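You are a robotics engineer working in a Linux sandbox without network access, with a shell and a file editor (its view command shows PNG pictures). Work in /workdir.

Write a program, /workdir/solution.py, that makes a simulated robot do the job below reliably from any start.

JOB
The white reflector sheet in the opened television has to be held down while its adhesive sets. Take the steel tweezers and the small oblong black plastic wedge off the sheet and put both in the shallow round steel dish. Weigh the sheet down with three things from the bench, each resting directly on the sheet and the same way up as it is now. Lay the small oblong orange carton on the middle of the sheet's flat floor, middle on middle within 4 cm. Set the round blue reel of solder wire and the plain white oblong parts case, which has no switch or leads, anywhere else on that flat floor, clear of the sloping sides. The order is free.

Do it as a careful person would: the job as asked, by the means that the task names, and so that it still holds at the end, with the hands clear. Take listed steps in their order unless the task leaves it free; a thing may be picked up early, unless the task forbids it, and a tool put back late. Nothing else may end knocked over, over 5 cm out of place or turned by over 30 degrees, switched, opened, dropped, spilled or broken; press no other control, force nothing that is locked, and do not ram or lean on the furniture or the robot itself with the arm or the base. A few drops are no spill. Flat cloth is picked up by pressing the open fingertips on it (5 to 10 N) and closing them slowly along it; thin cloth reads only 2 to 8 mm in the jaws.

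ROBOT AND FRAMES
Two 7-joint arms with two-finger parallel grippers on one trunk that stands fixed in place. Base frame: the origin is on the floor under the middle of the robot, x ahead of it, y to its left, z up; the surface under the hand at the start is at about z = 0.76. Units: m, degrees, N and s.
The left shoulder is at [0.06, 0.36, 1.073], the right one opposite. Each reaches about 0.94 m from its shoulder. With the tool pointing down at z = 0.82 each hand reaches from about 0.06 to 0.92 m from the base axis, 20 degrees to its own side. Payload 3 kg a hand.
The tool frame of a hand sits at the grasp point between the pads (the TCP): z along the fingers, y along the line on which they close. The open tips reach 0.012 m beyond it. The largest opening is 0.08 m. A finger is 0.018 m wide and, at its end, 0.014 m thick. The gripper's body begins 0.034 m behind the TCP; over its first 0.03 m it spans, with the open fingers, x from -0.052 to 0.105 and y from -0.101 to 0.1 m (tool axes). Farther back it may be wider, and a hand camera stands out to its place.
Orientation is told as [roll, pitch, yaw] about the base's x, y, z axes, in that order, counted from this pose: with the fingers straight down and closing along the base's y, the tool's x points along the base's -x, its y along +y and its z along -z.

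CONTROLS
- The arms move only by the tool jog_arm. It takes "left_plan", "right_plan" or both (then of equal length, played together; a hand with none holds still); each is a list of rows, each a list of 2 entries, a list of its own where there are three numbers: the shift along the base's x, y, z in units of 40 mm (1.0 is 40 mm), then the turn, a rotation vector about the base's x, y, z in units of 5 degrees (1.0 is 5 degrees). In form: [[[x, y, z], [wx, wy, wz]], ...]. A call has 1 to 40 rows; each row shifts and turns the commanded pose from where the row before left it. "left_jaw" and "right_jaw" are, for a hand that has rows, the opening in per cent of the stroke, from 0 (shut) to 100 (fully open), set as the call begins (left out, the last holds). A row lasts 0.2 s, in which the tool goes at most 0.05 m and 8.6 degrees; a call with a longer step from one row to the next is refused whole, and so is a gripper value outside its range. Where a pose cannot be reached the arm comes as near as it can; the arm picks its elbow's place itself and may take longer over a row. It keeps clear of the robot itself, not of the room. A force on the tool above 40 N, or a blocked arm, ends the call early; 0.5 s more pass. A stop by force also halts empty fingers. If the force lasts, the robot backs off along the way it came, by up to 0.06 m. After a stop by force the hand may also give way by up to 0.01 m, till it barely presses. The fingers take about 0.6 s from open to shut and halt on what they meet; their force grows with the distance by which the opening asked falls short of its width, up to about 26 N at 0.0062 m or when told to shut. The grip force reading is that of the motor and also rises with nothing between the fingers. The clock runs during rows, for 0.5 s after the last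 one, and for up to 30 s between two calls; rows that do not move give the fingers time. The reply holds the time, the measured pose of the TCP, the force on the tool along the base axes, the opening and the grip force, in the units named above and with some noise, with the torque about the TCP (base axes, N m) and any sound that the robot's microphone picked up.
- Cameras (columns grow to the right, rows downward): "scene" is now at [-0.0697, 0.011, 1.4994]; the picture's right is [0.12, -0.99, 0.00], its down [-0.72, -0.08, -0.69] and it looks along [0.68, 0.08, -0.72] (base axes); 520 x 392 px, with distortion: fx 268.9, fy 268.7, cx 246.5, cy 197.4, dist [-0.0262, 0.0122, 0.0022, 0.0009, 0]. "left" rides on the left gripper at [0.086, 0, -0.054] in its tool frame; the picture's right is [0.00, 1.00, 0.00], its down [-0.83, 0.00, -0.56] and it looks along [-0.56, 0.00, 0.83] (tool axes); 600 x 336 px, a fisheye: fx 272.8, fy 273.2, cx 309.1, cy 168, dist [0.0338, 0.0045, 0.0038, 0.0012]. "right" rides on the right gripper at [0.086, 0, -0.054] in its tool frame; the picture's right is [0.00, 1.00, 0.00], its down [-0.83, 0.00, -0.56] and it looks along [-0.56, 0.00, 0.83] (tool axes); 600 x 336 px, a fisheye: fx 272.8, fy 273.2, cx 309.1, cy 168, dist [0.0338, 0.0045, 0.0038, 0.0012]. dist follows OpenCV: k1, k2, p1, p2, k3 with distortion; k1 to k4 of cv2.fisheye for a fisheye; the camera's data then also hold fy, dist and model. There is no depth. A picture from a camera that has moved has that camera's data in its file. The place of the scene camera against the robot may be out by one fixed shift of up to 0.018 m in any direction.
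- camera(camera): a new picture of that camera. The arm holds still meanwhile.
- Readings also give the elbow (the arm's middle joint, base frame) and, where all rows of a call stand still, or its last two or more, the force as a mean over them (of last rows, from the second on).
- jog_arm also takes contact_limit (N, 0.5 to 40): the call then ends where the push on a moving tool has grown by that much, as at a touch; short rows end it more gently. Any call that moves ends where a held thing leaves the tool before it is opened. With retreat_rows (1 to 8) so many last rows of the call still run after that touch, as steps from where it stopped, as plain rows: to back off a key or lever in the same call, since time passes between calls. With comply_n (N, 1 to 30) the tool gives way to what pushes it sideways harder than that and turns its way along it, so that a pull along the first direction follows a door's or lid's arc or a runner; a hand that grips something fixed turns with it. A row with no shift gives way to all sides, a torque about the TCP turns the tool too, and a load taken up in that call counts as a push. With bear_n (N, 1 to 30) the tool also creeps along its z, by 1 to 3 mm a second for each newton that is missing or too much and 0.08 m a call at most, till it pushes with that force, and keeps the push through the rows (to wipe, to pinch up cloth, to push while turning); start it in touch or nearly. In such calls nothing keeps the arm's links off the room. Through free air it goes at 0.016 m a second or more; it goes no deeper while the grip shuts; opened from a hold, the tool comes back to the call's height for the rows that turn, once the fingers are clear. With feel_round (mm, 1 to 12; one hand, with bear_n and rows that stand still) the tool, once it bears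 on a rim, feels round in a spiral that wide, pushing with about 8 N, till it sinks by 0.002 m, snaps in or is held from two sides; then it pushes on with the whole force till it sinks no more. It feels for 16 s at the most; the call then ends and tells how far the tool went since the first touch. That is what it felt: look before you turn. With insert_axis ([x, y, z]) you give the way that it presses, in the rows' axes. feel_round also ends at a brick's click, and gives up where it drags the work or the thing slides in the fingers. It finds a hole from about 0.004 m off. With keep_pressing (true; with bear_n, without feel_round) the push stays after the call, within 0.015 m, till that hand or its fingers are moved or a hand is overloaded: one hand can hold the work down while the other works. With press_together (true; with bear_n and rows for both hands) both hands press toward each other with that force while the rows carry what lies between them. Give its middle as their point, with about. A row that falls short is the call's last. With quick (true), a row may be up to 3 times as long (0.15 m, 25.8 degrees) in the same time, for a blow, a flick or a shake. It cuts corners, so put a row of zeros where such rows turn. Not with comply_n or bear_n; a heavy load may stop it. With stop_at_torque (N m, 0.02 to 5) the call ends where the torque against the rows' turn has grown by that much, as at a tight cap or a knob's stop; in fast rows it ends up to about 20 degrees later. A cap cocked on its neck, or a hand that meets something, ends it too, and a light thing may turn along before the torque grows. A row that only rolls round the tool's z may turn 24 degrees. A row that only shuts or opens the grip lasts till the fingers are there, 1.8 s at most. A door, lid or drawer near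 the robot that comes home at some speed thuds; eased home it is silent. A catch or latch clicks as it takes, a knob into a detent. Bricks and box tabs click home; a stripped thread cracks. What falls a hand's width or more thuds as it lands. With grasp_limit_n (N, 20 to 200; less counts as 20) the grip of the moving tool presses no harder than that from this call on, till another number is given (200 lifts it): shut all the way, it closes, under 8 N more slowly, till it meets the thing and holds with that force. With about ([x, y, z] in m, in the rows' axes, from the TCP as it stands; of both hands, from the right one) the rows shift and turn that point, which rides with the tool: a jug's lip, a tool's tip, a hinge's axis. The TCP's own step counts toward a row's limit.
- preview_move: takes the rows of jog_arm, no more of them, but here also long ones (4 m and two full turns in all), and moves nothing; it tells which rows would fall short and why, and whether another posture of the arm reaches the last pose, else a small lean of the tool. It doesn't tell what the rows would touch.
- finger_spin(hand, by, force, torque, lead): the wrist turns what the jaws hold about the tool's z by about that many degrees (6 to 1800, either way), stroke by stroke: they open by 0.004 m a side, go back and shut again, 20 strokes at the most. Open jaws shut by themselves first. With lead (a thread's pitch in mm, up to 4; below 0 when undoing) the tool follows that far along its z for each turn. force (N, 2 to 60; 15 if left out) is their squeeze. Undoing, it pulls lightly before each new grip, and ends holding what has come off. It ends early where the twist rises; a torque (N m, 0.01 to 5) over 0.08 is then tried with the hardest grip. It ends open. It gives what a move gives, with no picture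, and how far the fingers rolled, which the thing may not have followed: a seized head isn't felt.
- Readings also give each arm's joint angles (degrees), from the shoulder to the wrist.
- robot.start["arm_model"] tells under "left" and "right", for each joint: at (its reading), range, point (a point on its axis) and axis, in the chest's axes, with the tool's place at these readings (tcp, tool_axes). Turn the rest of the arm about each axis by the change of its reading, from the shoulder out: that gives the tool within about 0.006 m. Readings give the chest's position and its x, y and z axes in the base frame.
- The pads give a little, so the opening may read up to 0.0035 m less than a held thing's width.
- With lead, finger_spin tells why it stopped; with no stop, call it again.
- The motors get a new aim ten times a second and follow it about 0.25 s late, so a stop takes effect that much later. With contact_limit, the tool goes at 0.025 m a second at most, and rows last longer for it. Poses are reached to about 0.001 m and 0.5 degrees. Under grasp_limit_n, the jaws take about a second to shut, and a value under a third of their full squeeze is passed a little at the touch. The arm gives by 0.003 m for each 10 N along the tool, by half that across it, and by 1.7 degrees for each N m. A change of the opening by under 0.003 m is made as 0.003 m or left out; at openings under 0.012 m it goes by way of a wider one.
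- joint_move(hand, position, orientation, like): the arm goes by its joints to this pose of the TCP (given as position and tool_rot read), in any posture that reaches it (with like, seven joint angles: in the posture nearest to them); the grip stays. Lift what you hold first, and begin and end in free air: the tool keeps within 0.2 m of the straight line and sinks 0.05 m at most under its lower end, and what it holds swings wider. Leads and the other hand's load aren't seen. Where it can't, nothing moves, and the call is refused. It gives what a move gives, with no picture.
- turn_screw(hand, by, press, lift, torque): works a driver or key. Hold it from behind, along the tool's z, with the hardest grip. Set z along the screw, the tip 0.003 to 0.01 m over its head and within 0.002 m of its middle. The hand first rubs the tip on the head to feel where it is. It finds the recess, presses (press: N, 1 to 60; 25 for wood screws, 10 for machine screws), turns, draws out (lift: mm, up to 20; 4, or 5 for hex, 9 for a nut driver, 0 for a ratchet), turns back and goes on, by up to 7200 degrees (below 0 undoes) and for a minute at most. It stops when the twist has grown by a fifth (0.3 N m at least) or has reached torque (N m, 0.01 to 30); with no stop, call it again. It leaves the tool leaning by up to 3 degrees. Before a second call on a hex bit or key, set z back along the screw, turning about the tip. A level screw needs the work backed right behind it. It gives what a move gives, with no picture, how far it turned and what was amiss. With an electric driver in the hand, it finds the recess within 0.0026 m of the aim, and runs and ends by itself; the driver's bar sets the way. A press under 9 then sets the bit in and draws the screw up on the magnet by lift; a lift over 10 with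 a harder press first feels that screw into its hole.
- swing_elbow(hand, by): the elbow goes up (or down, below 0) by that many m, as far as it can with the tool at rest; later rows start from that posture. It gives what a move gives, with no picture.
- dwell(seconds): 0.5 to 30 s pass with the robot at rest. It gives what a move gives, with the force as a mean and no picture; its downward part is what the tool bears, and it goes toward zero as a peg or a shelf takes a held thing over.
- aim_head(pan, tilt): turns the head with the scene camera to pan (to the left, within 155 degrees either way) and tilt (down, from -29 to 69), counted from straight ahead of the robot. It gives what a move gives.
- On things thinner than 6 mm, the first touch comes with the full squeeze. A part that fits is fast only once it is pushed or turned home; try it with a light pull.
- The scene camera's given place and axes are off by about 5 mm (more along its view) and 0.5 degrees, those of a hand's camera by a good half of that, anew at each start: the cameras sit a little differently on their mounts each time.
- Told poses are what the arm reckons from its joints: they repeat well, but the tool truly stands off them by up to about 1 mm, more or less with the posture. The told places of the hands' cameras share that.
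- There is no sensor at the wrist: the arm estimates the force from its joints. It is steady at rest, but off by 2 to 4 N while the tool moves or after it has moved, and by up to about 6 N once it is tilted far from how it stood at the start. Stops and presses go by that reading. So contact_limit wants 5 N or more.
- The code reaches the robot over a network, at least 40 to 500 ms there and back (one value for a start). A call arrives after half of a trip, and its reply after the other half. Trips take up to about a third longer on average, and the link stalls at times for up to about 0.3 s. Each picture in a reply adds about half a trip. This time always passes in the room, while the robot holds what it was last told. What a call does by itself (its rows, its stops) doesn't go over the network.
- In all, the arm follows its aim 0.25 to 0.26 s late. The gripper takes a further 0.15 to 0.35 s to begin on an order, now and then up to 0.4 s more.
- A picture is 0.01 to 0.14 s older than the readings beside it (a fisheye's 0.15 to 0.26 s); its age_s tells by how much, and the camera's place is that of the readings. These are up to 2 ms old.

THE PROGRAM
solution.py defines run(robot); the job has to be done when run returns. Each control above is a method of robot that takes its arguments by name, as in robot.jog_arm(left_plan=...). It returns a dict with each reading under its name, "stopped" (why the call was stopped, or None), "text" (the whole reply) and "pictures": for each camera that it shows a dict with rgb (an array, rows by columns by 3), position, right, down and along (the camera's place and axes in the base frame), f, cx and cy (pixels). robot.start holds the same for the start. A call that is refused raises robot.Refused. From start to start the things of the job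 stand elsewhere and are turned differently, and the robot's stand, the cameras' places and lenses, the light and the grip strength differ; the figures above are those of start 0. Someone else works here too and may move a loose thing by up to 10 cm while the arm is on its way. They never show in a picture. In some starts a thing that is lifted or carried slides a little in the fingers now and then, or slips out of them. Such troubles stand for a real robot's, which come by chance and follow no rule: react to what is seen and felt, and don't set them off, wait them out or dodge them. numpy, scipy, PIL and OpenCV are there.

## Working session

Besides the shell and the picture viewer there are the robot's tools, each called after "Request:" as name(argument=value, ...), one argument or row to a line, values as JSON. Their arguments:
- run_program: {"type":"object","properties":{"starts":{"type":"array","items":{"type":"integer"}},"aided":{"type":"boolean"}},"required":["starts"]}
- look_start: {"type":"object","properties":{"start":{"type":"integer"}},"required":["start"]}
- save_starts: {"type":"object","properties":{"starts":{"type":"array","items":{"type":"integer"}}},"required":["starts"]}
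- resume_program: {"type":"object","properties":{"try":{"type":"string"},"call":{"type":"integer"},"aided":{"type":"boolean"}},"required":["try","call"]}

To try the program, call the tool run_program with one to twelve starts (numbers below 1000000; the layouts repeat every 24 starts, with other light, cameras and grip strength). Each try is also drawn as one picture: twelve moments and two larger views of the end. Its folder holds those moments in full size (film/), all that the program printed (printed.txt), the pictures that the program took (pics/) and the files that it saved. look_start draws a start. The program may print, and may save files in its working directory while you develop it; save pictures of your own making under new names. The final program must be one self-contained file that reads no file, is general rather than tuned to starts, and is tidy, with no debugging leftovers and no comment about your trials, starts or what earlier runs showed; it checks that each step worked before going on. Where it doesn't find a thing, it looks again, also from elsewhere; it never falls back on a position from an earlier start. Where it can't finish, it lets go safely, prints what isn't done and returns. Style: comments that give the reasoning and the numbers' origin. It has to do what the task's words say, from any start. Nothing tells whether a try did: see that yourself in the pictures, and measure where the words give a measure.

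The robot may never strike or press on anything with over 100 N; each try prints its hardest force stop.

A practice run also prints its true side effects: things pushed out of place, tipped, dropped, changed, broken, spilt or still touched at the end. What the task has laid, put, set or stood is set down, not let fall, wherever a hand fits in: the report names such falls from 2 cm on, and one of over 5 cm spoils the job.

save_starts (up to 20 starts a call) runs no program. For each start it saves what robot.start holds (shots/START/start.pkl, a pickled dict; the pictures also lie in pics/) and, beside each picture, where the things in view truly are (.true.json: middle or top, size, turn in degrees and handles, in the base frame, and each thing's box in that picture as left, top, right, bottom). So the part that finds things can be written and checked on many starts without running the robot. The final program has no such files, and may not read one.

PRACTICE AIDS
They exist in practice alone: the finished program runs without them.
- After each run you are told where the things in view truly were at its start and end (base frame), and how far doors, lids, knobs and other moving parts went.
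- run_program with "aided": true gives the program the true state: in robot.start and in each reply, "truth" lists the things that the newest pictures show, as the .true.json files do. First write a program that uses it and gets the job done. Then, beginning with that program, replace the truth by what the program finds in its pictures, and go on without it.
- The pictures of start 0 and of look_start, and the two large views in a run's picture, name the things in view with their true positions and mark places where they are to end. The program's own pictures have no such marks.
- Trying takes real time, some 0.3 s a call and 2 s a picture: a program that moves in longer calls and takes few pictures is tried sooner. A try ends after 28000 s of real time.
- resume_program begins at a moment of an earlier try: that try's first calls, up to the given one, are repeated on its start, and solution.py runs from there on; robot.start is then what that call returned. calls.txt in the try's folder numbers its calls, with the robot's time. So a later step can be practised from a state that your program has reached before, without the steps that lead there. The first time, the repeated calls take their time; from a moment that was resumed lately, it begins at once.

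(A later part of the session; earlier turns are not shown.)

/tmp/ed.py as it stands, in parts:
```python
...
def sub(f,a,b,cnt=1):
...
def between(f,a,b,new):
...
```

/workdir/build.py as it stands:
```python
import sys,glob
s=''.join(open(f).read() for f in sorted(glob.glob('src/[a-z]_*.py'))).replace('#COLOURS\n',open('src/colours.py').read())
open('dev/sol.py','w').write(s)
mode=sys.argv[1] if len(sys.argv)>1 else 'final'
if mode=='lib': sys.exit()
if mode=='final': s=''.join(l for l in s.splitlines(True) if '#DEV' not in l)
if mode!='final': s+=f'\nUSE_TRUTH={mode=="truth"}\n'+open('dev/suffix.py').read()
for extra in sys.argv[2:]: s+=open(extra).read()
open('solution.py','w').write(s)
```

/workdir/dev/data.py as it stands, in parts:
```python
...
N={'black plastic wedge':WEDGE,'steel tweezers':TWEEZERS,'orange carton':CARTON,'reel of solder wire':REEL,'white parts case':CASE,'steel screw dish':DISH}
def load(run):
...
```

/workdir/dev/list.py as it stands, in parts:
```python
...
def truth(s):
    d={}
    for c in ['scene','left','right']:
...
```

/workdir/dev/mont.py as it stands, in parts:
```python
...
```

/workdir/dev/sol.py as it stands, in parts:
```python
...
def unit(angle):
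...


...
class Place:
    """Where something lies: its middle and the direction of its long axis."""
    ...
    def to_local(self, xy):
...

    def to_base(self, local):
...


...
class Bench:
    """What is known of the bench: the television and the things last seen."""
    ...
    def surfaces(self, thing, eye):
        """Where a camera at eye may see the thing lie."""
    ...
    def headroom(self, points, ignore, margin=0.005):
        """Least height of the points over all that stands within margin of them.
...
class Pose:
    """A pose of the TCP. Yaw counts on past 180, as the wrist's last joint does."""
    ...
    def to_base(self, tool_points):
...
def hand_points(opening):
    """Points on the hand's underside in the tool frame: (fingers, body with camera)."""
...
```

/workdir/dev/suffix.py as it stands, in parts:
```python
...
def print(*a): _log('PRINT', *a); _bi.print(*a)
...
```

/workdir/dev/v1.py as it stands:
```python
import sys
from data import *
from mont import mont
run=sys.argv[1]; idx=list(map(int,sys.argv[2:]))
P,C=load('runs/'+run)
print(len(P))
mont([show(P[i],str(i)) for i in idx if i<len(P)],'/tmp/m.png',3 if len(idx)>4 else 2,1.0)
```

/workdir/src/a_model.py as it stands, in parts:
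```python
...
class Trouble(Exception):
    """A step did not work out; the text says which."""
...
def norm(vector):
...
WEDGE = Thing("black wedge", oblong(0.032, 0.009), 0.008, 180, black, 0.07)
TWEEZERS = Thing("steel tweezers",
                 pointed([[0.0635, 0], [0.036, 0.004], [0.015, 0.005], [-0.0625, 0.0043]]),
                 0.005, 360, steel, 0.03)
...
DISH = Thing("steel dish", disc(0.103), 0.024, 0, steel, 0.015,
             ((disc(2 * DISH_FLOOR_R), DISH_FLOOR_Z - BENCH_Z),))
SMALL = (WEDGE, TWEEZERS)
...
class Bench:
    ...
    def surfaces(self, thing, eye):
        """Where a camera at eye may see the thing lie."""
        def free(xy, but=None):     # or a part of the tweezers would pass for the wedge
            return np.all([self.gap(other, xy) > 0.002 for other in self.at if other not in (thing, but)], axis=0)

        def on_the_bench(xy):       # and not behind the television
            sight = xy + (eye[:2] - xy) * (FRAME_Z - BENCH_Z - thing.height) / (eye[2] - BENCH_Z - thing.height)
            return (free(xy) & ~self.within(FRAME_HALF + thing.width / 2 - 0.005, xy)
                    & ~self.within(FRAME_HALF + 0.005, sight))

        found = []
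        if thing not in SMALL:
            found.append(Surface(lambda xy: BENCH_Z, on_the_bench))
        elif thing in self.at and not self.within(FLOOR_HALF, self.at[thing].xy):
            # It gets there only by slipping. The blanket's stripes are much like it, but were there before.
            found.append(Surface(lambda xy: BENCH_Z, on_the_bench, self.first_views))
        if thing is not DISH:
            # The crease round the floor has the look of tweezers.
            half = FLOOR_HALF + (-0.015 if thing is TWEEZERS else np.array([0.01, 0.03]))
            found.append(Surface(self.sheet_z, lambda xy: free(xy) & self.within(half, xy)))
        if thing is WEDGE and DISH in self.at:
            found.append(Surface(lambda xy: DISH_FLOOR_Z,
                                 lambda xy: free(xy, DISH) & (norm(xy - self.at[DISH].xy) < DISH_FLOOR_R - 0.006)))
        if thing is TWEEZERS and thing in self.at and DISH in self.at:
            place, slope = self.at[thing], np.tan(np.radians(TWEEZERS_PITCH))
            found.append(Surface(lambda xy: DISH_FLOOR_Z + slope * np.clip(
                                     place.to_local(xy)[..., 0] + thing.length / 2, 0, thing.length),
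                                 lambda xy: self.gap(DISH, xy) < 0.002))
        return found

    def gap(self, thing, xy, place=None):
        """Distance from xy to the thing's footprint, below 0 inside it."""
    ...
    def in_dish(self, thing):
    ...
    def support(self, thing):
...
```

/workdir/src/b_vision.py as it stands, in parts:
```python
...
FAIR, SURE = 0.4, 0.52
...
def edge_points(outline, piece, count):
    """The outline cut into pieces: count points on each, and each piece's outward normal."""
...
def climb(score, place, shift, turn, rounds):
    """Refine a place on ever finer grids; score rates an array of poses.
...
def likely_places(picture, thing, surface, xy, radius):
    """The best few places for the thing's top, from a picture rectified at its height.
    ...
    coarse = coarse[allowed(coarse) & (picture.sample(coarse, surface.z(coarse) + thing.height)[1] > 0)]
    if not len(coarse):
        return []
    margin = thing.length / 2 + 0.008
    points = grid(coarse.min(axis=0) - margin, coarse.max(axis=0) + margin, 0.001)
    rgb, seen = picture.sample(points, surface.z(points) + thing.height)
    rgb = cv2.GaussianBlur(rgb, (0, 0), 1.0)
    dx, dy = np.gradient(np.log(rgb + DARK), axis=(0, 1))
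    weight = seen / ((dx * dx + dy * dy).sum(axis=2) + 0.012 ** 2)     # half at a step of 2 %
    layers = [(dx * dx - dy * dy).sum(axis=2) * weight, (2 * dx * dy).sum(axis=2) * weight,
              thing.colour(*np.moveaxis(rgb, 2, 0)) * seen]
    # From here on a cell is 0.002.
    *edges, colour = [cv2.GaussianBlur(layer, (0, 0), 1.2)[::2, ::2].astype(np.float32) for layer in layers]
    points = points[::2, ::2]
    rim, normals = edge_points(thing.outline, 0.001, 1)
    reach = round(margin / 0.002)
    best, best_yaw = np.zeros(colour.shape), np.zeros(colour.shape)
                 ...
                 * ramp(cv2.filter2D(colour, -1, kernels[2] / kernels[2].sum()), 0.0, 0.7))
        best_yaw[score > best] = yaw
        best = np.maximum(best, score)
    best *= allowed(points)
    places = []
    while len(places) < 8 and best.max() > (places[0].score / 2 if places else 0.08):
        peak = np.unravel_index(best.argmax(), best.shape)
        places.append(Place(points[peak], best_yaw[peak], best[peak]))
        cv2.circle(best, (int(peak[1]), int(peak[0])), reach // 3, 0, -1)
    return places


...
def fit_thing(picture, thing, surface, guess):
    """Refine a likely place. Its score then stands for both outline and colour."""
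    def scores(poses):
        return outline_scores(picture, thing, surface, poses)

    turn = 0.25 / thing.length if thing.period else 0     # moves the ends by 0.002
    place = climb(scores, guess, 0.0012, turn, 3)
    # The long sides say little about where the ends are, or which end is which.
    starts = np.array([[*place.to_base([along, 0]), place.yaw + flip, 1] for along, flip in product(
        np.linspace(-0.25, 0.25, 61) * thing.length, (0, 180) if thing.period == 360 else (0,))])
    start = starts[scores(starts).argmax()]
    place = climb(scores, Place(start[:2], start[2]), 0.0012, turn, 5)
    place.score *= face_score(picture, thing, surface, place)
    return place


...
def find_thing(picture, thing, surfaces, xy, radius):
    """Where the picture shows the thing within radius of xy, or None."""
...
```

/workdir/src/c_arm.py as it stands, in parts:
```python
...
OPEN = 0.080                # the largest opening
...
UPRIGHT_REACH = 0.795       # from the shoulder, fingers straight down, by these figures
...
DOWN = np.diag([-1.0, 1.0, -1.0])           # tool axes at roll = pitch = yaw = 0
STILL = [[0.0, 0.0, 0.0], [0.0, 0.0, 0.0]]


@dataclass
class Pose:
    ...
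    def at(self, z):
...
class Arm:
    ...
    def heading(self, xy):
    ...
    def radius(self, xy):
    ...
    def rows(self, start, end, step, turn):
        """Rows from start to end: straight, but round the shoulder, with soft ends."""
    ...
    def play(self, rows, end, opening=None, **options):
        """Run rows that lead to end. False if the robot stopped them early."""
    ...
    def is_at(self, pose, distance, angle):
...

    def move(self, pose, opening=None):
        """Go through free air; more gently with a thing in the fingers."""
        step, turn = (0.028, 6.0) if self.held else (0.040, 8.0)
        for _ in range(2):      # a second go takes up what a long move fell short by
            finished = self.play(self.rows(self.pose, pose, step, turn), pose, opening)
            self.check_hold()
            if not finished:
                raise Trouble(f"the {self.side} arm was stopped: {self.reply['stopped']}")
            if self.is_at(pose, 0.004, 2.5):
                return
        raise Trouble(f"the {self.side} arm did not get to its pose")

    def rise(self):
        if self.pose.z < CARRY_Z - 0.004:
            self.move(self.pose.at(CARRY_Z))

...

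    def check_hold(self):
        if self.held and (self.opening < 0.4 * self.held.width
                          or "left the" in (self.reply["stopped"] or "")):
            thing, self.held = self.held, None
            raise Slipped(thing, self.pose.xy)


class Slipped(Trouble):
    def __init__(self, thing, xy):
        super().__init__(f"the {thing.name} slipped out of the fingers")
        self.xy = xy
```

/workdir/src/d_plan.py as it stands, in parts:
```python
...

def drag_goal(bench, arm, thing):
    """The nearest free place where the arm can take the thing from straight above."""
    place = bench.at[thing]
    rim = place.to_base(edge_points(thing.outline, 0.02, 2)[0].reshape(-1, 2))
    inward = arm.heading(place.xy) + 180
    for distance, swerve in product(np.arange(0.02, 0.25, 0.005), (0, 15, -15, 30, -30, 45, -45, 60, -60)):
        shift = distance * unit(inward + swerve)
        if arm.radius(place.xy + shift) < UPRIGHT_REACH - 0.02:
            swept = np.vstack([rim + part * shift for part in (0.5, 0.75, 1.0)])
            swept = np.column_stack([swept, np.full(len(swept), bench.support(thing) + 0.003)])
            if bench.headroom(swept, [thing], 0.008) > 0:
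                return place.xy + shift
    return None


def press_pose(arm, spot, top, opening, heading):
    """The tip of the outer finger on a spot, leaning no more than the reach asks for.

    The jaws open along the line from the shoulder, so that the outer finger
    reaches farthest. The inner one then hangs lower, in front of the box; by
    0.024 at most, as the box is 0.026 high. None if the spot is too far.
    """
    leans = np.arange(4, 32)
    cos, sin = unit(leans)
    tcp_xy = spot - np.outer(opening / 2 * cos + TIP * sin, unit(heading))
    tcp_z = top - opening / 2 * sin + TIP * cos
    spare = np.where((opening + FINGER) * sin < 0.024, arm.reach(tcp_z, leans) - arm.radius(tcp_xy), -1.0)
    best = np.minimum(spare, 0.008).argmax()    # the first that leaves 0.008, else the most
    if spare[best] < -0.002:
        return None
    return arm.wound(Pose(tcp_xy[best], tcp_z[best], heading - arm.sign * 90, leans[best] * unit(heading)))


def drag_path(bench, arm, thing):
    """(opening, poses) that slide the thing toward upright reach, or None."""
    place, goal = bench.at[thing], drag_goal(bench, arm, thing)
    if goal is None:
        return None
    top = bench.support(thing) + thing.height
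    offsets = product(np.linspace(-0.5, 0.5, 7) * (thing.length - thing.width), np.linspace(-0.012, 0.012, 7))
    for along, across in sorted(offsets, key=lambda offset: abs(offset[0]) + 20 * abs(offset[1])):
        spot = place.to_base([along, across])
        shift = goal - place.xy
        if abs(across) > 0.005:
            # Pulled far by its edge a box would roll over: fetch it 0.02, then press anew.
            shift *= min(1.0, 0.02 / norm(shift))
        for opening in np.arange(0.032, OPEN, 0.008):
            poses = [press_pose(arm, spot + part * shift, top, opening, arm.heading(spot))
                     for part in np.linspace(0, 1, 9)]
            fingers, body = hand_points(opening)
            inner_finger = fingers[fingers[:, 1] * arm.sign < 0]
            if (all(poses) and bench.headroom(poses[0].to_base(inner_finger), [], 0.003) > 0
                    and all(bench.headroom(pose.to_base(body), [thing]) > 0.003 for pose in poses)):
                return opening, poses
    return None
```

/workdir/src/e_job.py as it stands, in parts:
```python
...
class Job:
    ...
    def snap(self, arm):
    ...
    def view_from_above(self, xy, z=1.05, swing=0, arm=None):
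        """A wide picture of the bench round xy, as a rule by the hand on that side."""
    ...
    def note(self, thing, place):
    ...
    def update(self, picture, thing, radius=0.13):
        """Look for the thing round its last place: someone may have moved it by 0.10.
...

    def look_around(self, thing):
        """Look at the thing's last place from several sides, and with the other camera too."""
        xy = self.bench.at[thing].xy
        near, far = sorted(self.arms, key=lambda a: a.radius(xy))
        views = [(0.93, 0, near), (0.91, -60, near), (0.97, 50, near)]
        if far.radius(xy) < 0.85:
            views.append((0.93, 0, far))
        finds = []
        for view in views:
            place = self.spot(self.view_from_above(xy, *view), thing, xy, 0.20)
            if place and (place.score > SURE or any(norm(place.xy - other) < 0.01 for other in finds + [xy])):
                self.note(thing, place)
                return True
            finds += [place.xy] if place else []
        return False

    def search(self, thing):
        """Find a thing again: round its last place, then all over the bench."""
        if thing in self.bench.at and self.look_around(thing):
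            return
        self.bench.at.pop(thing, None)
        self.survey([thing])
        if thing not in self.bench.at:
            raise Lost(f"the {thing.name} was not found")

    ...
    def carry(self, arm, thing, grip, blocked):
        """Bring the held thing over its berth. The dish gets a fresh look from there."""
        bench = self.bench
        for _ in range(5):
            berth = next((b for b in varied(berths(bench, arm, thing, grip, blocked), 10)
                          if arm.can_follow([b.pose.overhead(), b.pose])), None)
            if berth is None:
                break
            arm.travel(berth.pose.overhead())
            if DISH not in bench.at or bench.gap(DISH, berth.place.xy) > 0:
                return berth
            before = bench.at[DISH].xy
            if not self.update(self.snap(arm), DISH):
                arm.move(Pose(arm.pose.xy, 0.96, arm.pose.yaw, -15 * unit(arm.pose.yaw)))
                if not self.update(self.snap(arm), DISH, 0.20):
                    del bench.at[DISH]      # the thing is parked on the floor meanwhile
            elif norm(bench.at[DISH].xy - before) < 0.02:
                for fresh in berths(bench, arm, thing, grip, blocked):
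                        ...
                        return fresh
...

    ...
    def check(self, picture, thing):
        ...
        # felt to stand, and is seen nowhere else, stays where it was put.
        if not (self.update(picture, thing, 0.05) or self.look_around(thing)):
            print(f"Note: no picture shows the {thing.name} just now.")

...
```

View /tmp/m.png

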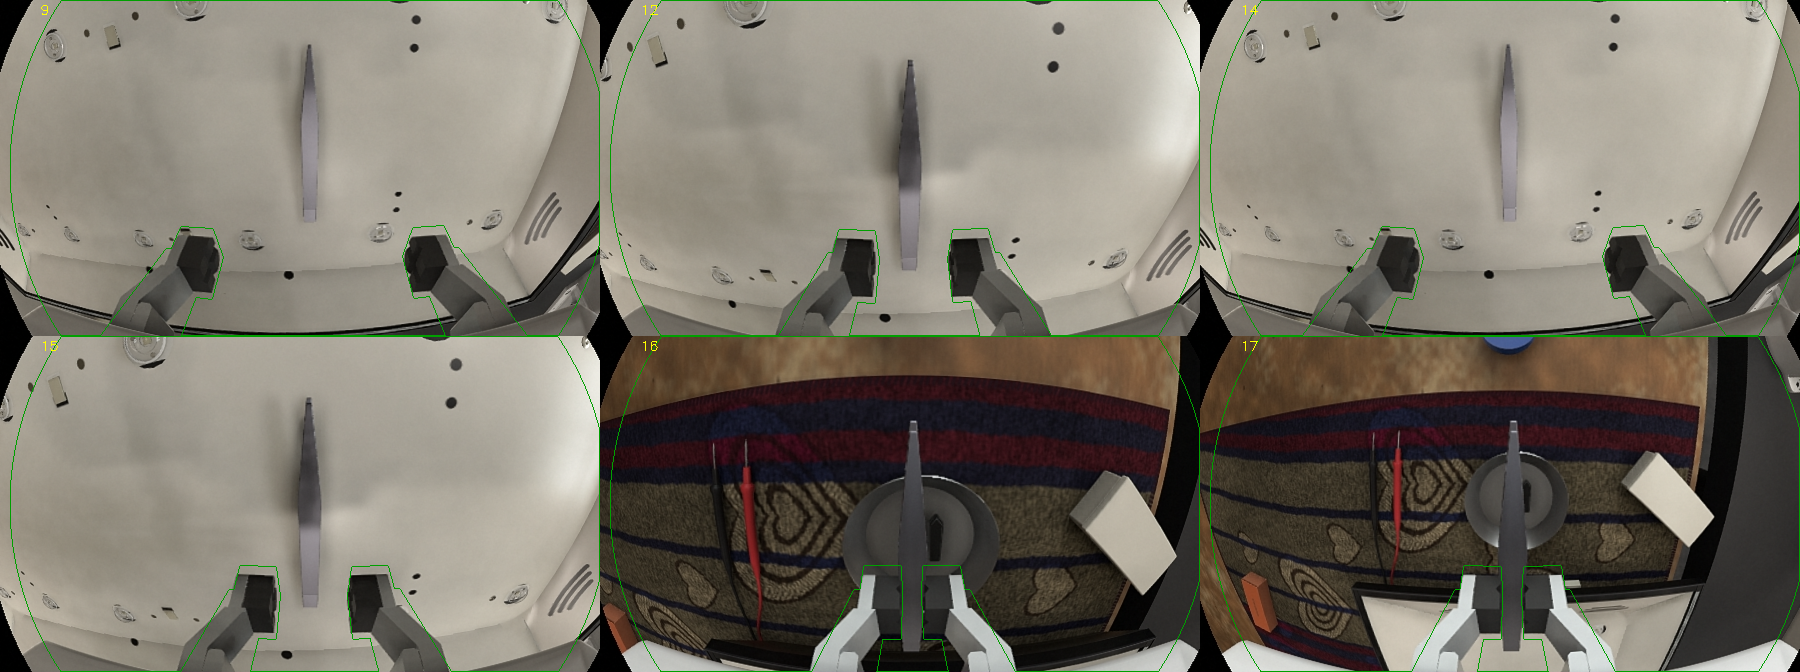

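```bash
cd /workdir && python3 build.py lib && cat > dev/t_one.py <<'E'
from data import *
np.set_printoptions(precision=3,suppress=True,linewidth=200)
run=sys.argv[1]; name=sys.argv[2]; P,C=load('runs/'+run)
for c in C:
    if name in c['thing'] and c['pic'] in map(int,sys.argv[3:]):
        q=P[c['pic']]; th=N[c['thing']]; b=Bench(Place(*c['sheet'])); b.at={N[k]:Place(*v) for k,v in c['at'].items()}
        b.first_views=tuple(P[1:5]) if c['pic']>4 else ()
        t=q.truth[c['thing']]; print('pic',c['pic'],'true',t['centre'],t['yaw'],'local',b.sheet.to_local(np.array(t['centre'][:2])))
        for i,s in enumerate(b.surfaces(th,q.position)):
            for g in likely_places(q,th,s,c['xy'],c['radius']):
                f=fit_thing(q,th,s,g)
                if f.dev[1]>.15: print('  ',i,g.xy,g.yaw,'%.2f'%g.score,'->',f.xy,'%.0f %.2f sc %.3f'%(f.yaw,f.score,f.scale),np.array(f.dev[1:3]),f.dev[3],s.holds(f.xy))
E
python3 dev/t_one.py 013_start59 tweezers 9 11 12 14 15; python3 dev/t_one.py 013_start59 dish 16 18 24; python3 dev/v1.py 013_start55 13 15 17 18
```

```text
pic 9 true [0.439, 0.242, 0.773] -4.0 local [-0.107  0.012]
   0 [0.443 0.252] 180.0 0.70 -> [0.467 0.25 ] 178 0.15 sc 0.986 [0.155 1.   ] [0.708 0.683 0.652] True
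   0 [0.493 0.25 ] 174.0 0.42 -> [0.502 0.244] 175 0.18 sc 1.012 [0.176 1.   ] [0.788 0.765 0.743] True
pic 11 true [0.439, 0.242, 0.773] -4.0 local [-0.107  0.012]
   0 [0.442 0.24 ] 354.0 0.70 -> [0.439 0.242] 356 0.60 sc 0.970 [0.599 1.   ] [0.775 0.751 0.807] True
   0 [0.464 0.252] 180.0 0.58 -> [0.469 0.25 ] 178 0.15 sc 0.995 [0.151 1.   ] [0.782 0.754 0.718] True
   0 [0.484 0.238] 174.0 0.45 -> [0.475 0.239] 172 0.22 sc 1.012 [0.217 1.   ] [0.791 0.766 0.805] True
pic 12 true [0.439, 0.242, 0.773] -4.0 local [-0.107  0.012]
   0 [0.465 0.242] 168.0 0.53 -> [0.498 0.235] 168 0.23 sc 1.012 [0.229 1.   ] [0.793 0.771 0.75 ] True
   0 [0.401 0.23 ] 6.0 0.42 -> [0.398 0.23 ] 6 0.18 sc 0.995 [0.182 1.   ] [0.849 0.827 0.802] True
   0 [0.489 0.238] 168.0 0.39 -> [0.499 0.235] 168 0.24 sc 1.023 [0.24 1.  ] [0.798 0.775 0.754] True
   0 [0.433 0.23 ] 186.0 0.37 -> [0.434 0.23 ] 365 0.20 sc 0.998 [0.203 1.   ] [0.842 0.818 0.793] True
   0 [0.377 0.228] 6.0 0.34 -> [0.385 0.229] 7 0.21 sc 1.004 [0.209 1.   ] [0.851 0.828 0.804] True
pic 14 true [0.439, 0.242, 0.773] -4.0 local [-0.107  0.012]
   0 [0.444 0.252] 180.0 0.71 -> [0.462 0.25 ] 178 0.16 sc 1.030 [0.156 1.   ] [0.754 0.727 0.693] True
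   0 [0.468 0.25 ] 180.0 0.56 -> [0.465 0.25 ] 178 0.15 sc 0.996 [0.152 1.   ] [0.754 0.728 0.695] True
   0 [0.488 0.236] 354.0 0.41 -> [0.46 0.24] 533 0.20 sc 0.970 [0.205 1.   ] [0.769 0.744 0.786] True
pic 15 true [0.439, 0.242, 0.773] -4.0 local [-0.107  0.012]
   0 [0.466 0.242] 168.0 0.53 -> [0.496 0.234] 166 0.22 sc 1.005 [0.222 1.   ] [0.789 0.767 0.747] True
   0 [0.386 0.23 ] 6.0 0.44 -> [0.387 0.23 ] 6 0.23 sc 1.027 [0.233 1.   ] [0.851 0.828 0.804] True
   0 [0.432 0.23 ] 0.0 0.40 -> [0.43  0.231] 3 0.16 sc 1.010 [0.165 1.   ] [0.84  0.818 0.793] True
   0 [0.49  0.248] 174.0 0.40 -> [0.521 0.246] 173 0.15 sc 1.022 [0.173 0.877] [0.864 0.842 0.813] True
   0 [0.388 0.26 ] 348.0 0.38 -> [0.386 0.257] 351 0.17 sc 1.008 [0.171 1.   ] [0.786 0.763 0.739] True
pic 16 true [0.471, -0.104, 0.774] -71.0 local [-0.453 -0.02 ]
   0 [ 0.471 -0.103] 0.0 0.45 -> [ 0.471 -0.103] 0 0.39 sc 1.004 [0.391 1.   ] [0.286 0.28  0.29 ] True
   0 [ 0.375 -0.069] 0.0 0.26 -> [ 0.35  -0.069] 0 0.25 sc 0.994 [0.256 0.977] [0.244 0.215 0.165] True
   0 [ 0.565 -0.101] 0.0 0.24 -> [ 0.562 -0.102] 0 0.20 sc 0.995 [0.248 0.808] [0.299 0.227 0.189] True
pic 18 true [0.471, -0.104, 0.774] -71.0 local [-0.453 -0.02 ]
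   0 [ 0.471 -0.103] 0.0 0.45 -> [ 0.472 -0.103] 0 0.39 sc 1.010 [0.393 1.   ] [0.291 0.284 0.294] True
   0 [ 0.373 -0.069] 0.0 0.25 -> [ 0.35  -0.069] 0 0.23 sc 1.005 [0.225 1.   ] [0.252 0.222 0.171] True
   0 [ 0.563 -0.101] 0.0 0.24 -> [ 0.563 -0.102] 0 0.20 sc 0.991 [0.242 0.821] [0.308 0.233 0.194] True
pic 24 true [0.471, -0.104, 0.774] -71.0 local [-0.453 -0.02 ]
   0 [ 0.471 -0.103] 0.0 0.47 -> [ 0.471 -0.104] 0 0.42 sc 0.999 [0.419 1.   ] [0.311 0.303 0.316] True
   0 [ 0.565 -0.101] 0.0 0.27 -> [ 0.562 -0.102] 0 0.20 sc 0.997 [0.234 0.86 ] [0.325 0.248 0.207] True
   0 [ 0.375 -0.069] 0.0 0.27 -> [ 0.377 -0.071] 0 0.20 sc 0.998 [0.202 1.   ] [0.275 0.244 0.19 ] True
36
```

View /tmp/m.png

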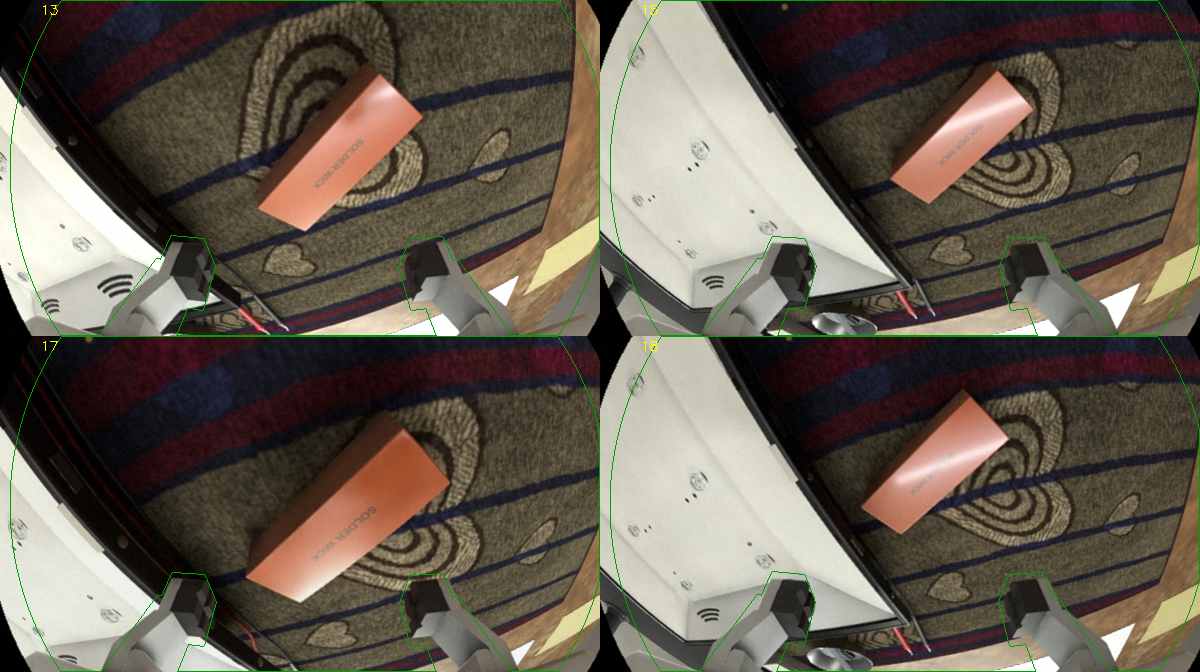

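```bash
cd /workdir && cat dev/ed.py dev/t_drag.py; cat > /tmp/a.py <<'E'
import sys; sys.path.insert(0,'dev')
from data import *
P,C=load('runs/013_start55'); c=[c for c in C if c['pic']==14][0]; b=Bench(Place(*c['sheet']))
pose=Pose(np.array([.7621,.0785]),.7971,-114.2,3.8*unit(-24.2))
f,body=hand_points(.064)
print(b.headroom(pose.to_base(f),[],0.0),b.headroom(pose.to_base(f),[],0.003),b.headroom(pose.to_base(body),[],0.0))
E
python3 /tmp/a.py; python3 dev/t_find.py tweezers,dish; python3 dev/r_find.py tweezers,dish 5
```

```text
import re
def sub(f,a,b,cnt=1):
    s=open(f).read(); assert s.count(a)>=1,(f,a); open(f,'w').write(s.replace(a,b,cnt))
def between(f,a,b,new):
    s=open(f).read(); i=s.index(a); j=s.index(b,i+1) if b else len(s); open(f,'w').write(s[:i]+new+s[j:])
import pickle,time
from data import *
from list import truth
class R: pass
for s in range(24):
    r=R(); r.start=pickle.load(open(f'shots/{s}/start.pkl','rb')); T=truth(s)
    if 'orange carton' not in T: print(s,'no carton'); continue
    b=Bench(Place(np.array(T['opened television']['centre'][:2]),-90))
    for n,t in N.items():
        if n in T: b.at[t]=Place(np.array(T[n]['centre'][:2]),T[n]['yaw'])
    A=[Arm(r,'left'),Arm(r,'right')]; c=b.at[CARTON]
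    if min(a.radius(c.xy) for a in A)<UPRIGHT_REACH: continue
    for a in A:
        if a.radius(c.xy)>.95: continue
        t0=time.time(); p=drag_path(b,a,CARTON)
        print(s,a.side,c.xy,'r %.3f rel %d'%(a.radius(c.xy),(c.yaw-a.heading(c.xy))%180),p and ('w %.3f lean %d->%d'%(p[0],norm(p[1][0].lean)+.1,norm(p[1][-1].lean)+.1),c.to_local(p[1][0].to_base([0,a.sign*p[0]/2,TIP])[:2]).round(3),(p[1][-1].xy-p[1][0].xy).round(3)),'%.1fs'%(time.time()-t0))
-0.00854935560236203 -0.016340309414209497 0.012005001966629791
tweezers 101 true pct [0.13 0.45 0.65 0.75] false [0.24 0.39 0.44] time 1.9
   T 013_start59 14 0.13 [0.   0.13 1.  ] [0.75 0.72 0.69]
   T 012_start6 1 0.13 [0.   0.13 1.  ] [0.98 0.97 0.99]
   T 013_start59 9 0.13 [0.   0.13 1.  ] [0.78 0.76 0.77]
   T 013_start59 15 0.16 [0.   0.16 1.  ] [0.84 0.82 0.79]
   T 013_start59 12 0.20 [0.  0.2 1. ] [0.84 0.82 0.79]
   F 013_start50 25 0.44 [0.   0.44 1.  ] [0.54 0.53 0.59]
   F 013_start50 26 0.42 [0.   0.42 1.  ] [0.57 0.48 0.39]
   F 008_start12 3 0.41 [0.   0.41 1.  ] [0.88 0.85 0.8 ]
   F 008_start7 3 0.39 [0.   0.39 1.  ] [0.92 0.89 0.85]
   F 008_start0 3 0.38 [0.   0.38 1.  ] [0.96 0.94 0.9 ]
dish 126 true pct [0.   0.   0.17 0.61] false [0.25 0.31 0.36] time 0.7
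   T 007_start2 10 0.00 None
   T 007_start11 9 0.00 None
   T 007_start11 10 0.00 None
   T 007_start11 25 0.00 None
   T 007_start11 42 0.00 None
   F 008_start0 4 0.36 [0.   0.36 1.  ] [0.31 0.27 0.22]
   F 013_start51 2 0.34 [0.   0.34 1.  ] [0.74 0.66 0.6 ]
   F 013_start59 2 0.33 [0.   0.33 1.  ] [0.32 0.28 0.23]
   F 013_start49 4 0.33 [0.   0.33 1.  ] [0.32 0.28 0.23]
   F 008_start7 4 0.33 [0.   0.33 1.  ] [0.33 0.3  0.23]
```

```bash
cd /workdir && cat > /tmp/e.py <<'E'
import sys; sys.path.insert(0,'dev')
from ed import *
A,B,C,D,E=['src/'+n for n in ('a_model.py','b_vision.py','c_arm.py','d_plan.py','e_job.py')]
sub(A,'''        def free(xy, but=None):     # or a part of the tweezers would pass for the wedge
            return np.all([self.gap(other, xy) > 0.002 for other in self.at if other not in (thing, but)], axis=0)
''','''        def free(xy, but=SMALL if thing is DISH else ()):   # or part of the tweezers would pass for the wedge
            return np.all([self.gap(other, xy) > 0.002 for other in self.at if other not in (thing, *but)], axis=0)
''')
sub(A,"free(xy, DISH) &","free(xy, [DISH]) &")
sub(B,'''    turn = 0.25 / thing.length if thing.period else 0     # moves the ends by 0.002
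    place = climb(scores, guess, 0.0012, turn, 3)
''','''    turn = 0.25 / thing.length if thing.period else 0     # moves the ends by 0.002
    place = climb(scores, guess, 0.0012, turn, 3)
''')
sub(B,"+ 0.012 ** 2)     # half at a step of 2 %","+ (0.8 * thing.faint) ** 2)")
sub(B,'''        cv2.circle(best, (int(peak[1]), int(peak[0])), reach // 3, 0, -1)
''','''        # Only so much is ruled out sideways: beside a shadow lies the thing that casts it.
        best[(np.abs(places[-1].to_local(points)) < [thing.length / 3, thing.width / 2]).all(axis=2)] = 0
''')
between(D,'def drag_goal(','def press_pose(','''def drag_shifts(bench, arm, thing):
    """Shifts to free places where the arm can take the thing from straight above, shortest first."""
    place = bench.at[thing]
    rim = place.to_base(edge_points(thing.outline, 0.02, 2)[0].reshape(-1, 2))
    shifts = []
    for swerve in (0, 15, -15, 30, -30, 45, -45, 60, -60):
        way = np.outer(np.arange(0.02, 0.25, 0.005), unit(arm.heading(place.xy) + 180 + swerve))
        for shift in way[arm.radius(place.xy + way) < UPRIGHT_REACH - 0.02][:1]:
            swept = np.vstack([rim + part * shift for part in (0.5, 0.75, 1.0)])
            swept = np.column_stack([swept, np.full(len(swept), bench.support(thing) + 0.003)])
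            if bench.headroom(swept, [thing], 0.008) > 0:
                shifts.append(shift)
    return sorted(shifts, key=norm)


''')
between(D,'def drag_path(',None,'''def drag_path(bench, arm, thing):
    """(opening, poses) that slide the thing toward upright reach, or None."""
    place = bench.at[thing]
    top = bench.support(thing) + thing.height
    offsets = product(np.linspace(-0.5, 0.5, 7) * (thing.length - thing.width), np.linspace(-0.012, 0.012, 7))
    offsets = sorted(offsets, key=lambda offset: abs(offset[0]) + 20 * abs(offset[1]))
    for offset, shift, opening in product(offsets, drag_shifts(bench, arm, thing), np.arange(0.032, OPEN, 0.008)):
        spot = place.to_base(offset)
        if abs(offset[1]) > 0.005:
            # Pulled far by its edge a box would roll over: fetch it 0.02, then press anew.
            shift = shift * 0.02 / norm(shift)
        poses = [press_pose(arm, spot + part * shift, top, opening, arm.heading(spot))
                 for part in np.linspace(0, 1, 9)]
        fingers, body = hand_points(opening)
        inner_finger = fingers[fingers[:, 1] * arm.sign < 0]
        if (all(poses) and bench.headroom(poses[0].to_base(inner_finger), [], 0.003) > 0
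                and all(bench.headroom(pose.to_base(fingers), [thing], 0.003) > 0
                        and bench.headroom(pose.to_base(body), [thing]) > 0.003 for pose in poses)):
            return opening, poses
    return None
''')
E
python3 dev/t_drag.py > /tmp/drag_old.txt; python3 /tmp/e.py && python3 build.py lib && python3 dev/t_drag.py > /tmp/drag_new.txt; paste -d'\n' /tmp/drag_old.txt /tmp/drag_new.txt | sed 's/array//g; s/  */ /g'
```

```text
0 left [0.908 0.144] r 0.875 rel 113 ('w 0.032 lean 22->4', ([0., 0.]), ([-0.094, 0.024])) 0.0s
0 left [0.908 0.144] r 0.875 rel 113 ('w 0.032 lean 22->4', ([0., 0.]), ([-0.094, 0.024])) 0.0s
3 right [ 0.92 -0.193] r 0.876 rel 25 ('w 0.064 lean 16->4', ([0., 0.]), ([-0.102, -0.02 ])) 0.0s
3 right [ 0.92 -0.193] r 0.876 rel 25 ('w 0.064 lean 16->4', ([0., 0.]), ([-0.102, -0.02 ])) 0.0s
4 left [0.88 0.311] r 0.821 rel 61 ('w 0.032 lean 4->4', ([0., 0.]), ([-0.05 , 0.003])) 0.0s
4 left [0.88 0.311] r 0.821 rel 61 ('w 0.032 lean 4->4', ([0., 0.]), ([-0.05 , 0.003])) 0.0s
7 left [0.827 0.013] r 0.842 rel 50 ('w 0.048 lean 7->4', ([0., 0.]), ([-0.046, 0.065])) 0.0s
7 left [0.827 0.013] r 0.842 rel 50 ('w 0.048 lean 7->4', ([0., 0.]), ([-0.035, 0.093])) 0.0s
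7 right [0.827 0.013] r 0.853 rel 0 ('w 0.048 lean 7->4', ([0.012, 0. ]), ([-0.053, -0.078])) 0.0s
7 right [0.827 0.013] r 0.853 rel 0 ('w 0.048 lean 7->4', ([0.012, 0. ]), ([-0.039, -0.113])) 0.1s
9 left [0.909 0.194] r 0.865 rel 115 ('w 0.032 lean 18->4', ([0., 0.]), ([-0.091, 0.018])) 0.0s
9 left [0.909 0.194] r 0.865 rel 115 ('w 0.032 lean 18->4', ([0., 0.]), ([-0.091, 0.018])) 0.0s
11 left [0.918 0.084] r 0.901 rel 92 ('w 0.032 lean 31->4', ([0., 0.]), ([-0.121, 0.039])) 0.0s
11 left [0.918 0.084] r 0.901 rel 92 ('w 0.032 lean 31->4', ([0., 0.]), ([-0.121, 0.039])) 0.0s
13 left [ 0.831 -0.071] r 0.883 rel 17 ('w 0.072 lean 6->4', ([-0.035, -0. ]), ([-0.096, 0.054])) 0.1s
13 left [ 0.831 -0.071] r 0.883 rel 17 ('w 0.064 lean 17->4', ([0., 0.]), ([-0.065, 0.111])) 0.0s
13 right [ 0.831 -0.071] r 0.823 rel 147 ('w 0.064 lean 4->4', ([0., 0.]), ([-0.047, -0.018])) 0.0s
13 right [ 0.831 -0.071] r 0.823 rel 147 ('w 0.064 lean 4->4', ([0., 0.]), ([-0.047, -0.018])) 0.0s
15 left [0.848 0.071] r 0.839 rel 169 ('w 0.064 lean 4->4', ([ 0., -0.]), ([-0.061, 0.022])) 0.0s
15 left [0.848 0.071] r 0.839 rel 169 ('w 0.064 lean 4->4', ([ 0., -0.]), ([-0.061, 0.022])) 0.0s
15 right [0.848 0.071] r 0.898 rel 120 ('w 0.040 lean 26->4', ([0., 0.]), ([-0.108, -0.059])) 0.0s
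15 right [0.848 0.071] r 0.898 rel 120 ('w 0.040 lean 26->4', ([0., 0.]), ([-0.108, -0.059])) 0.0s
19 left [0.779 0. ] r 0.804 rel 128 ('w 0.040 lean 4->4', ([-0., 0.]), ([-0.027, 0.013])) 0.0s
19 left [0.779 0. ] r 0.804 rel 128 ('w 0.040 lean 4->4', ([-0., 0.]), ([-0.027, 0.013])) 0.0s
19 right [0.779 0. ] r 0.804 rel 75 ('w 0.032 lean 4->4', ([-0., 0.]), ([-0.027, -0.013])) 0.0s
19 right [0.779 0. ] r 0.804 rel 75 ('w 0.032 lean 4->4', ([-0., 0.]), ([-0.027, -0.013])) 0.0s
20 left [0.91 0.252] r 0.857 rel 106 ('w 0.032 lean 15->4', ([0., 0.]), ([-0.083, 0.01 ])) 0.0s
20 left [0.91 0.252] r 0.857 rel 106 ('w 0.032 lean 15->4', ([0., 0.]), ([-0.083, 0.01 ])) 0.0s
21 left [0.89 0.307] r 0.832 rel 69 ('w 0.032 lean 7->4', ([0., 0.]), ([-0.059, 0.004])) 0.0s
21 left [0.89 0.307] r 0.832 rel 69 ('w 0.032 lean 7->4', ([0., 0.]), ([-0.059, 0.004])) 0.0s
22 left [0.787 0.036] r 0.796 rel 98 ('w 0.032 lean 4->4', ([0., 0.]), ([-0.023, 0.01 ])) 0.0s
22 left [0.787 0.036] r 0.796 rel 98 ('w 0.032 lean 4->4', ([0., 0.]), ([-0.019, 0.016])) 0.0s
22 right [0.787 0.036] r 0.828 rel 45 ('w 0.048 lean 4->4', ([-0., -0.]), ([-0.048, -0.026])) 0.0s
22 right [0.787 0.036] r 0.828 rel 45 ('w 0.048 lean 4->4', ([-0., -0.]), ([-0.04 , -0.038])) 0.0s
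23 left [0.912 0.395] r 0.853 rel 78 ('w 0.032 lean 13->4', ([0., 0.]), ([-0.078, -0.003])) 0.0s
23 left [0.912 0.395] r 0.853 rel 78 ('w 0.032 lean 13->4', ([0., 0.]), ([-0.078, -0.003])) 0.0s
```

```bash
cd /workdir && time python3 dev/t_find.py all; python3 dev/r_find.py all 3 | cut -c1-100
```

```text
wedge 133 true pct [0.   0.29 0.56 0.68] false [0.   0.25 0.43] time 0.9
   T 007_start2 35 0.00 None
   T 008_start12 27 0.00 [0.   0.22 0.  ] [0.47 0.46 0.47]
   T 012_start6 1 0.00 None
   F 008_start15 6 0.43 [0.   0.43 1.  ] [0.18 0.18 0.17]
   F 007_start2 19 0.41 [0.   0.41 1.  ] [0.44 0.44 0.45]
   F 008_start12 27 0.40 [0.  0.4 1. ] [0.38 0.37 0.36]
tweezers 101 true pct [0.18 0.57 0.65 0.75] false [0.27 0.4  0.45] time 1.9
   T 012_start6 1 0.18 [0.   0.18 1.  ] [1. 1. 1.]
   T 013_start51 32 0.40 [0.  0.4 1. ] [0.41 0.41 0.44]
   T 007_start2 8 0.45 [0.   0.45 1.  ] [0.95 0.97 1.13]
   F 013_start50 25 0.45 [0.   0.45 1.  ] [0.54 0.53 0.59]
   F 008_start12 3 0.40 [0.  0.4 1. ] [0.88 0.85 0.8 ]
   F 008_start0 3 0.40 [0.  0.4 1. ] [0.97 0.95 0.92]
carton 138 true pct [0.55 0.62 0.7  0.78] false [0.14 0.33 0.46] time 1.8
   T 008_start3 17 0.55 [0.   0.55 1.  ] [0.49 0.24 0.15]
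   T 008_start11 20 0.57 [0.   0.8  0.71] [1.18 1.01 1.  ]
   T 013_start59 40 0.61 [0.   0.61 1.  ] [0.64 0.31 0.19]
   F 013_start51 2 0.46 [0.   0.46 1.  ] [0.4  0.23 0.16]
   F 012_start12 3 0.24 [0.   0.26 0.96] [0.72 0.38 0.24]
   F 008_start12 3 0.24 [0.   0.24 1.  ] [0.64 0.38 0.24]
reel 118 true pct [0.69 0.74 0.78 0.8 ] false [0.19 0.19 0.19] time 0.2
   T 013_start57 3 0.69 [0.   0.69 1.  ] [0.32 0.44 0.73]
   T 013_start49 3 0.72 [0.   0.72 1.  ] [0.28 0.4  0.68]
   T 013_start57 23 0.72 [0.   0.72 1.  ] [0.23 0.36 0.67]
   F 013_start51 2 0.19 [0.   0.19 0.96] [0.34 0.43 0.62]
case 101 true pct [0.   0.42 0.74 0.92] false [0.3  0.34 0.46] time 3.0
   T 011_start6w 6 0.00 None
   T 012_start6 22 0.24 [0.   0.24 1.  ] [1. 1. 1.]
   T 013_start57 21 0.34 [0.   0.34 1.  ] [0.88 0.88 0.87]
   F 012_start12 1 0.46 [0.   0.46 1.  ] [0.84 0.83 0.81]
   F 007_start2 0 0.44 [0.   0.44 1.  ] [0.99 0.98 0.96]
   F 013_start57 1 0.43 [0.   0.43 1.  ] [0.84 0.83 0.82]
dish 126 true pct [0.49 0.52 0.61 0.66] false [0.27 0.31 0.35] time 0.8
   T 008_start11 7 0.49 [0.   0.49 1.  ] [0.42 0.41 0.4 ]
   T 013_start56 7 0.49 [0.   0.49 1.  ] [0.38 0.38 0.38]
   T 013_start59 7 0.50 [0.  0.5 1. ] [0.36 0.35 0.34]
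   F 008_start0 4 0.35 [0.   0.35 1.  ] [0.31 0.27 0.22]
   F 013_start51 2 0.34 [0.   0.34 1.  ] [0.74 0.66 0.6 ]
   F 013_start55 4 0.33 [0.   0.33 1.  ] [0.26 0.23 0.18]
real	5m21.073s
user	10m18.312s
sys	0m6.734s
```

```bash
cd /workdir && cat > /tmp/e.py <<'E'
import sys; sys.path.insert(0,'dev')
from ed import *
A,B,C,D,E=['src/'+n for n in ('a_model.py','b_vision.py','c_arm.py','d_plan.py','e_job.py')]
between(C,'    def move(self, pose','    def rise(','''    def move(self, pose, opening=None):
        """Go through free air; more gently with a thing in the fingers."""
        step, turn = (0.028, 6.0) if self.held else (0.040, 8.0)
        for _ in range(3):      # a further go takes up what a long move fell short by
            self.play(self.rows(self.pose, pose, step, turn), pose, opening)
            stop = self.reply["stopped"]
            self.check_hold()
            if stop and SLIP_STOP not in stop:
                raise Trouble(f"the {self.side} arm was stopped: {stop}")
            if self.is_at(pose, 0.004, 2.5):
                return
        raise Trouble(f"the {self.side} arm did not get to its pose")

''')
between(C,'    def check_hold(','class Slipped','''    def check_hold(self):
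        """Raise Slipped if the fingers no longer hold their thing."""
        if not self.held:
            return
        if SLIP_STOP in (self.reply["stopped"] or ""):
            # They may catch it again, the reel by its winding: let them come to rest first.
            self.play([STILL] * 3, self.pose)
        if self.opening < 0.4 * self.held.width:
            thing, self.held = self.held, None
            raise Slipped(thing, self.pose.xy)


''')
sub(C,'''STILL = [[0.0, 0.0, 0.0], [0.0, 0.0, 0.0]]
''','''STILL = [[0.0, 0.0, 0.0], [0.0, 0.0, 0.0]]
SLIP_STOP = "left the tool"                 # the robot's words when a grip gives way
''')
sub(E,'''            if not self.update(self.snap(arm), DISH):
                arm.move(Pose(arm.pose.xy, 0.96, arm.pose.yaw, -15 * unit(arm.pose.yaw)))
                if not self.update(self.snap(arm), DISH, 0.20):
                    del bench.at[DISH]      # the thing is parked on the floor meanwhile
            elif''','''            seen = self.update(self.snap(arm), DISH)
            if not seen:        # from higher up, the fingers and their load hide less of it
                arm.move(Pose(arm.pose.xy, 0.96, arm.pose.yaw, -15 * unit(arm.pose.yaw)))
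                seen = self.update(self.snap(arm), DISH, 0.20)
            if not seen:
                del bench.at[DISH]      # the thing is parked on the floor until the dish is found
            elif''')
between(E,'    def look_around(','    def search(','''    def look_around(self, thing, expected=False):
        """Look at the thing's last place from several sides, and with the other camera too.

        A fair likeness counts at that place. Unless the thing is expected
        there, it also counts wherever two views agree on it.
        """
        xy = self.bench.at[thing].xy
        near, far = sorted(self.arms, key=lambda a: a.radius(xy))
        views = [(0.93, 0, near), (0.91, -60, near), (0.97, 50, near)]
        if far.radius(xy) < 0.85:
            views.append((0.93, 0, far))
        likely = [xy]
        for view in views:
            place = self.spot(self.view_from_above(xy, *view), thing, xy, 0.20)
            if place and (place.score > SURE or any(norm(place.xy - other) < 0.01 for other in likely)):
                self.note(thing, place)
                return True
            if place and not expected:
                likely.append(place.xy)
        return False

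''')
sub(E,"or self.look_around(thing)):","or self.look_around(thing, expected=True)):")
E
python3 /tmp/e.py; sh dev/g.sh 013_start56 "did not get" 5; grep -B3 -m1 "did not get" runs/013_start56/log.txt | cut -c1-200;  grep -B3 -m1 "did not get" runs/013_start52/log.txt | cut -c1-200
cat > dev/t_wd.py <<'E'
from data import *
for run in open('dev/runs.txt').read().split():
    if run<'012': continue
    P,C=load('runs/'+run); seen=set(); out=[]
    for c in C:
        if c['pic'] in seen or c['pic']>45 or c['pic']<5 or 'steel screw dish' not in c['at']: continue
        seen.add(c['pic']); q=P[c['pic']]; d=q.truth.get('steel screw dish'); w=q.truth['black plastic wedge']; tw=q.truth['steel tweezers']
        if d['t']!=max(v['t'] for v in q.truth.values()) or norm(q.position-d['centre'])>.3 or w['centre'][2]>.8 or tw['centre'][2]>.8: continue
        b=Bench(Place(*c['sheet'])); b.at={N[k]:Place(np.array(v['centre'][:2]),v['yaw']) for k,v in q.truth.items() if k in N}
        find_thing(q,WEDGE,b.surfaces(WEDGE,q.position)[-1:],b.at[DISH].xy,.05)
        f=max(q.fits,key=lambda f:f.score,default=None)
        out.append(('W' if b.in_dish(WEDGE) else '-')+('T' if b.in_dish(TWEEZERS) else '-')+(' %.2f'%f.score+('' if norm(f.xy-b.at[WEDGE].xy)<.008 else '!') if f else ' 0'))
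    print(run,out)
E
python3 build.py lib; python3 dev/t_wd.py
```

```text
1421.8 PRINT Note: the right arm did not get to its pose.
1650.4 PRINT Note: the right arm did not get to its pose.
1694.0 PRINT Note: the right arm did not get to its pose.
1859.0 PRINT Note: the right arm did not get to its pose.

1414.5   jog left 12 {} [0.4281, 0.6187, 1.0811] [0.1, 0.0, 20.0] F [-1.4, 0.1, 1.1] w 0.0799 q [-119, -58, 66, 131, 51, 85, -55]  
1420.8   jog right 23 {'right_jaw': 100.0} [0.3978, 0.1733, 0.9402] [0.0, 2.3, 21.1] F [-1.4, -0.6, -0.9] w 0.0799 q [-4, 81, 93, 100, -78, 92, 75]  
1421.8   jog right 3 {'right_jaw': 100.0} [0.3978, 0.1731, 0.9402] [0.0, 2.3, 21.1] F [-1.6, -0.6, -1.0] w 0.0799 q [-4, 81, 93, 100, -78, 92, 75]  
1421.8 PRINT Note: the right arm did not get to its pose.
012_start12 ['W- 0.69', 'WT 0.67', 'WT 0', 'WT 0', 'WT 0.00', 'WT 0.00!', 'WT 0.60', 'WT 0.52', 'WT 0.67']
012_start5 ['-- 0', '-- 0', 'W- 0.33', 'W- 0.52', 'WT 0.65', 'WT 0', 'WT 0', 'WT 0', 'WT 0.00!', 'WT 0.00!', 'WT 0.51']
012_start6 ['W- 0.55', 'WT 0.18', 'WT 0.00!', 'WT 0.19!', 'WT 0.29', 'WT 0.33', 'WT 0.67']
013_start48 ['W- 0.80', 'WT 0.68', 'WT 0.41', 'WT 0.00!', 'WT 0.30', 'WT 0', 'WT 0.41']
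013_start49 ['W- 0.77', 'WT 0.32!', 'WT 0.00!', 'WT 0.00!', 'WT 0.18', 'WT 0.00!', 'WT 0.64']
013_start50 ['W- 0.80', 'WT 0.29!', 'WT 0', 'WT 0', 'WT 0', 'WT 0.28!', 'WT 0', 'WT 0.65', 'WT 0.71', 'WT 0.59', 'WT 0.61']
013_start51 ['W- 0.33', 'W- 0.80', 'WT 0.39', 'WT 0', 'WT 0', 'WT 0', 'WT 0', 'WT 0', 'WT 0', 'WT 0', 'WT 0.69']
013_start52 ['-- 0', '-- 0', 'W- 0.46', 'W- 0.46', 'W- 0.49', 'W- 0.43', 'W- 0.59']
013_start55 ['W- 0.72', 'WT 0.69', 'WT 0.29', 'WT 0.30', 'WT 0', 'WT 0.68', 'WT 0.52', 'WT 0.71', 'WT 0.74', 'WT 0.66', 'WT 0.47', 'WT 0.63']
013_start56 ['-- 0', '-- 0', 'W- 0.40', 'W- 0.59', 'W- 0.52', 'W- 0.79', 'W- 0.68', 'W- 0.77']
013_start57 ['W- 0.48', 'WT 0.60', 'WT 0.54', 'WT 0.00!', 'WT 0.22', 'WT 0.00!', 'WT 0.69']
013_start58 ['W- 0.77', 'WT 0.00', 'WT 0.00!', 'WT 0.56', 'WT 0.20!', 'WT 0.63']
013_start59 ['-- 0', '-- 0', 'W- 0.52', 'WT 0.49', 'WT 0.00!', 'WT 0', 'WT 0', 'WT 0.56', 'WT 0.27', 'WT 0.48']
```

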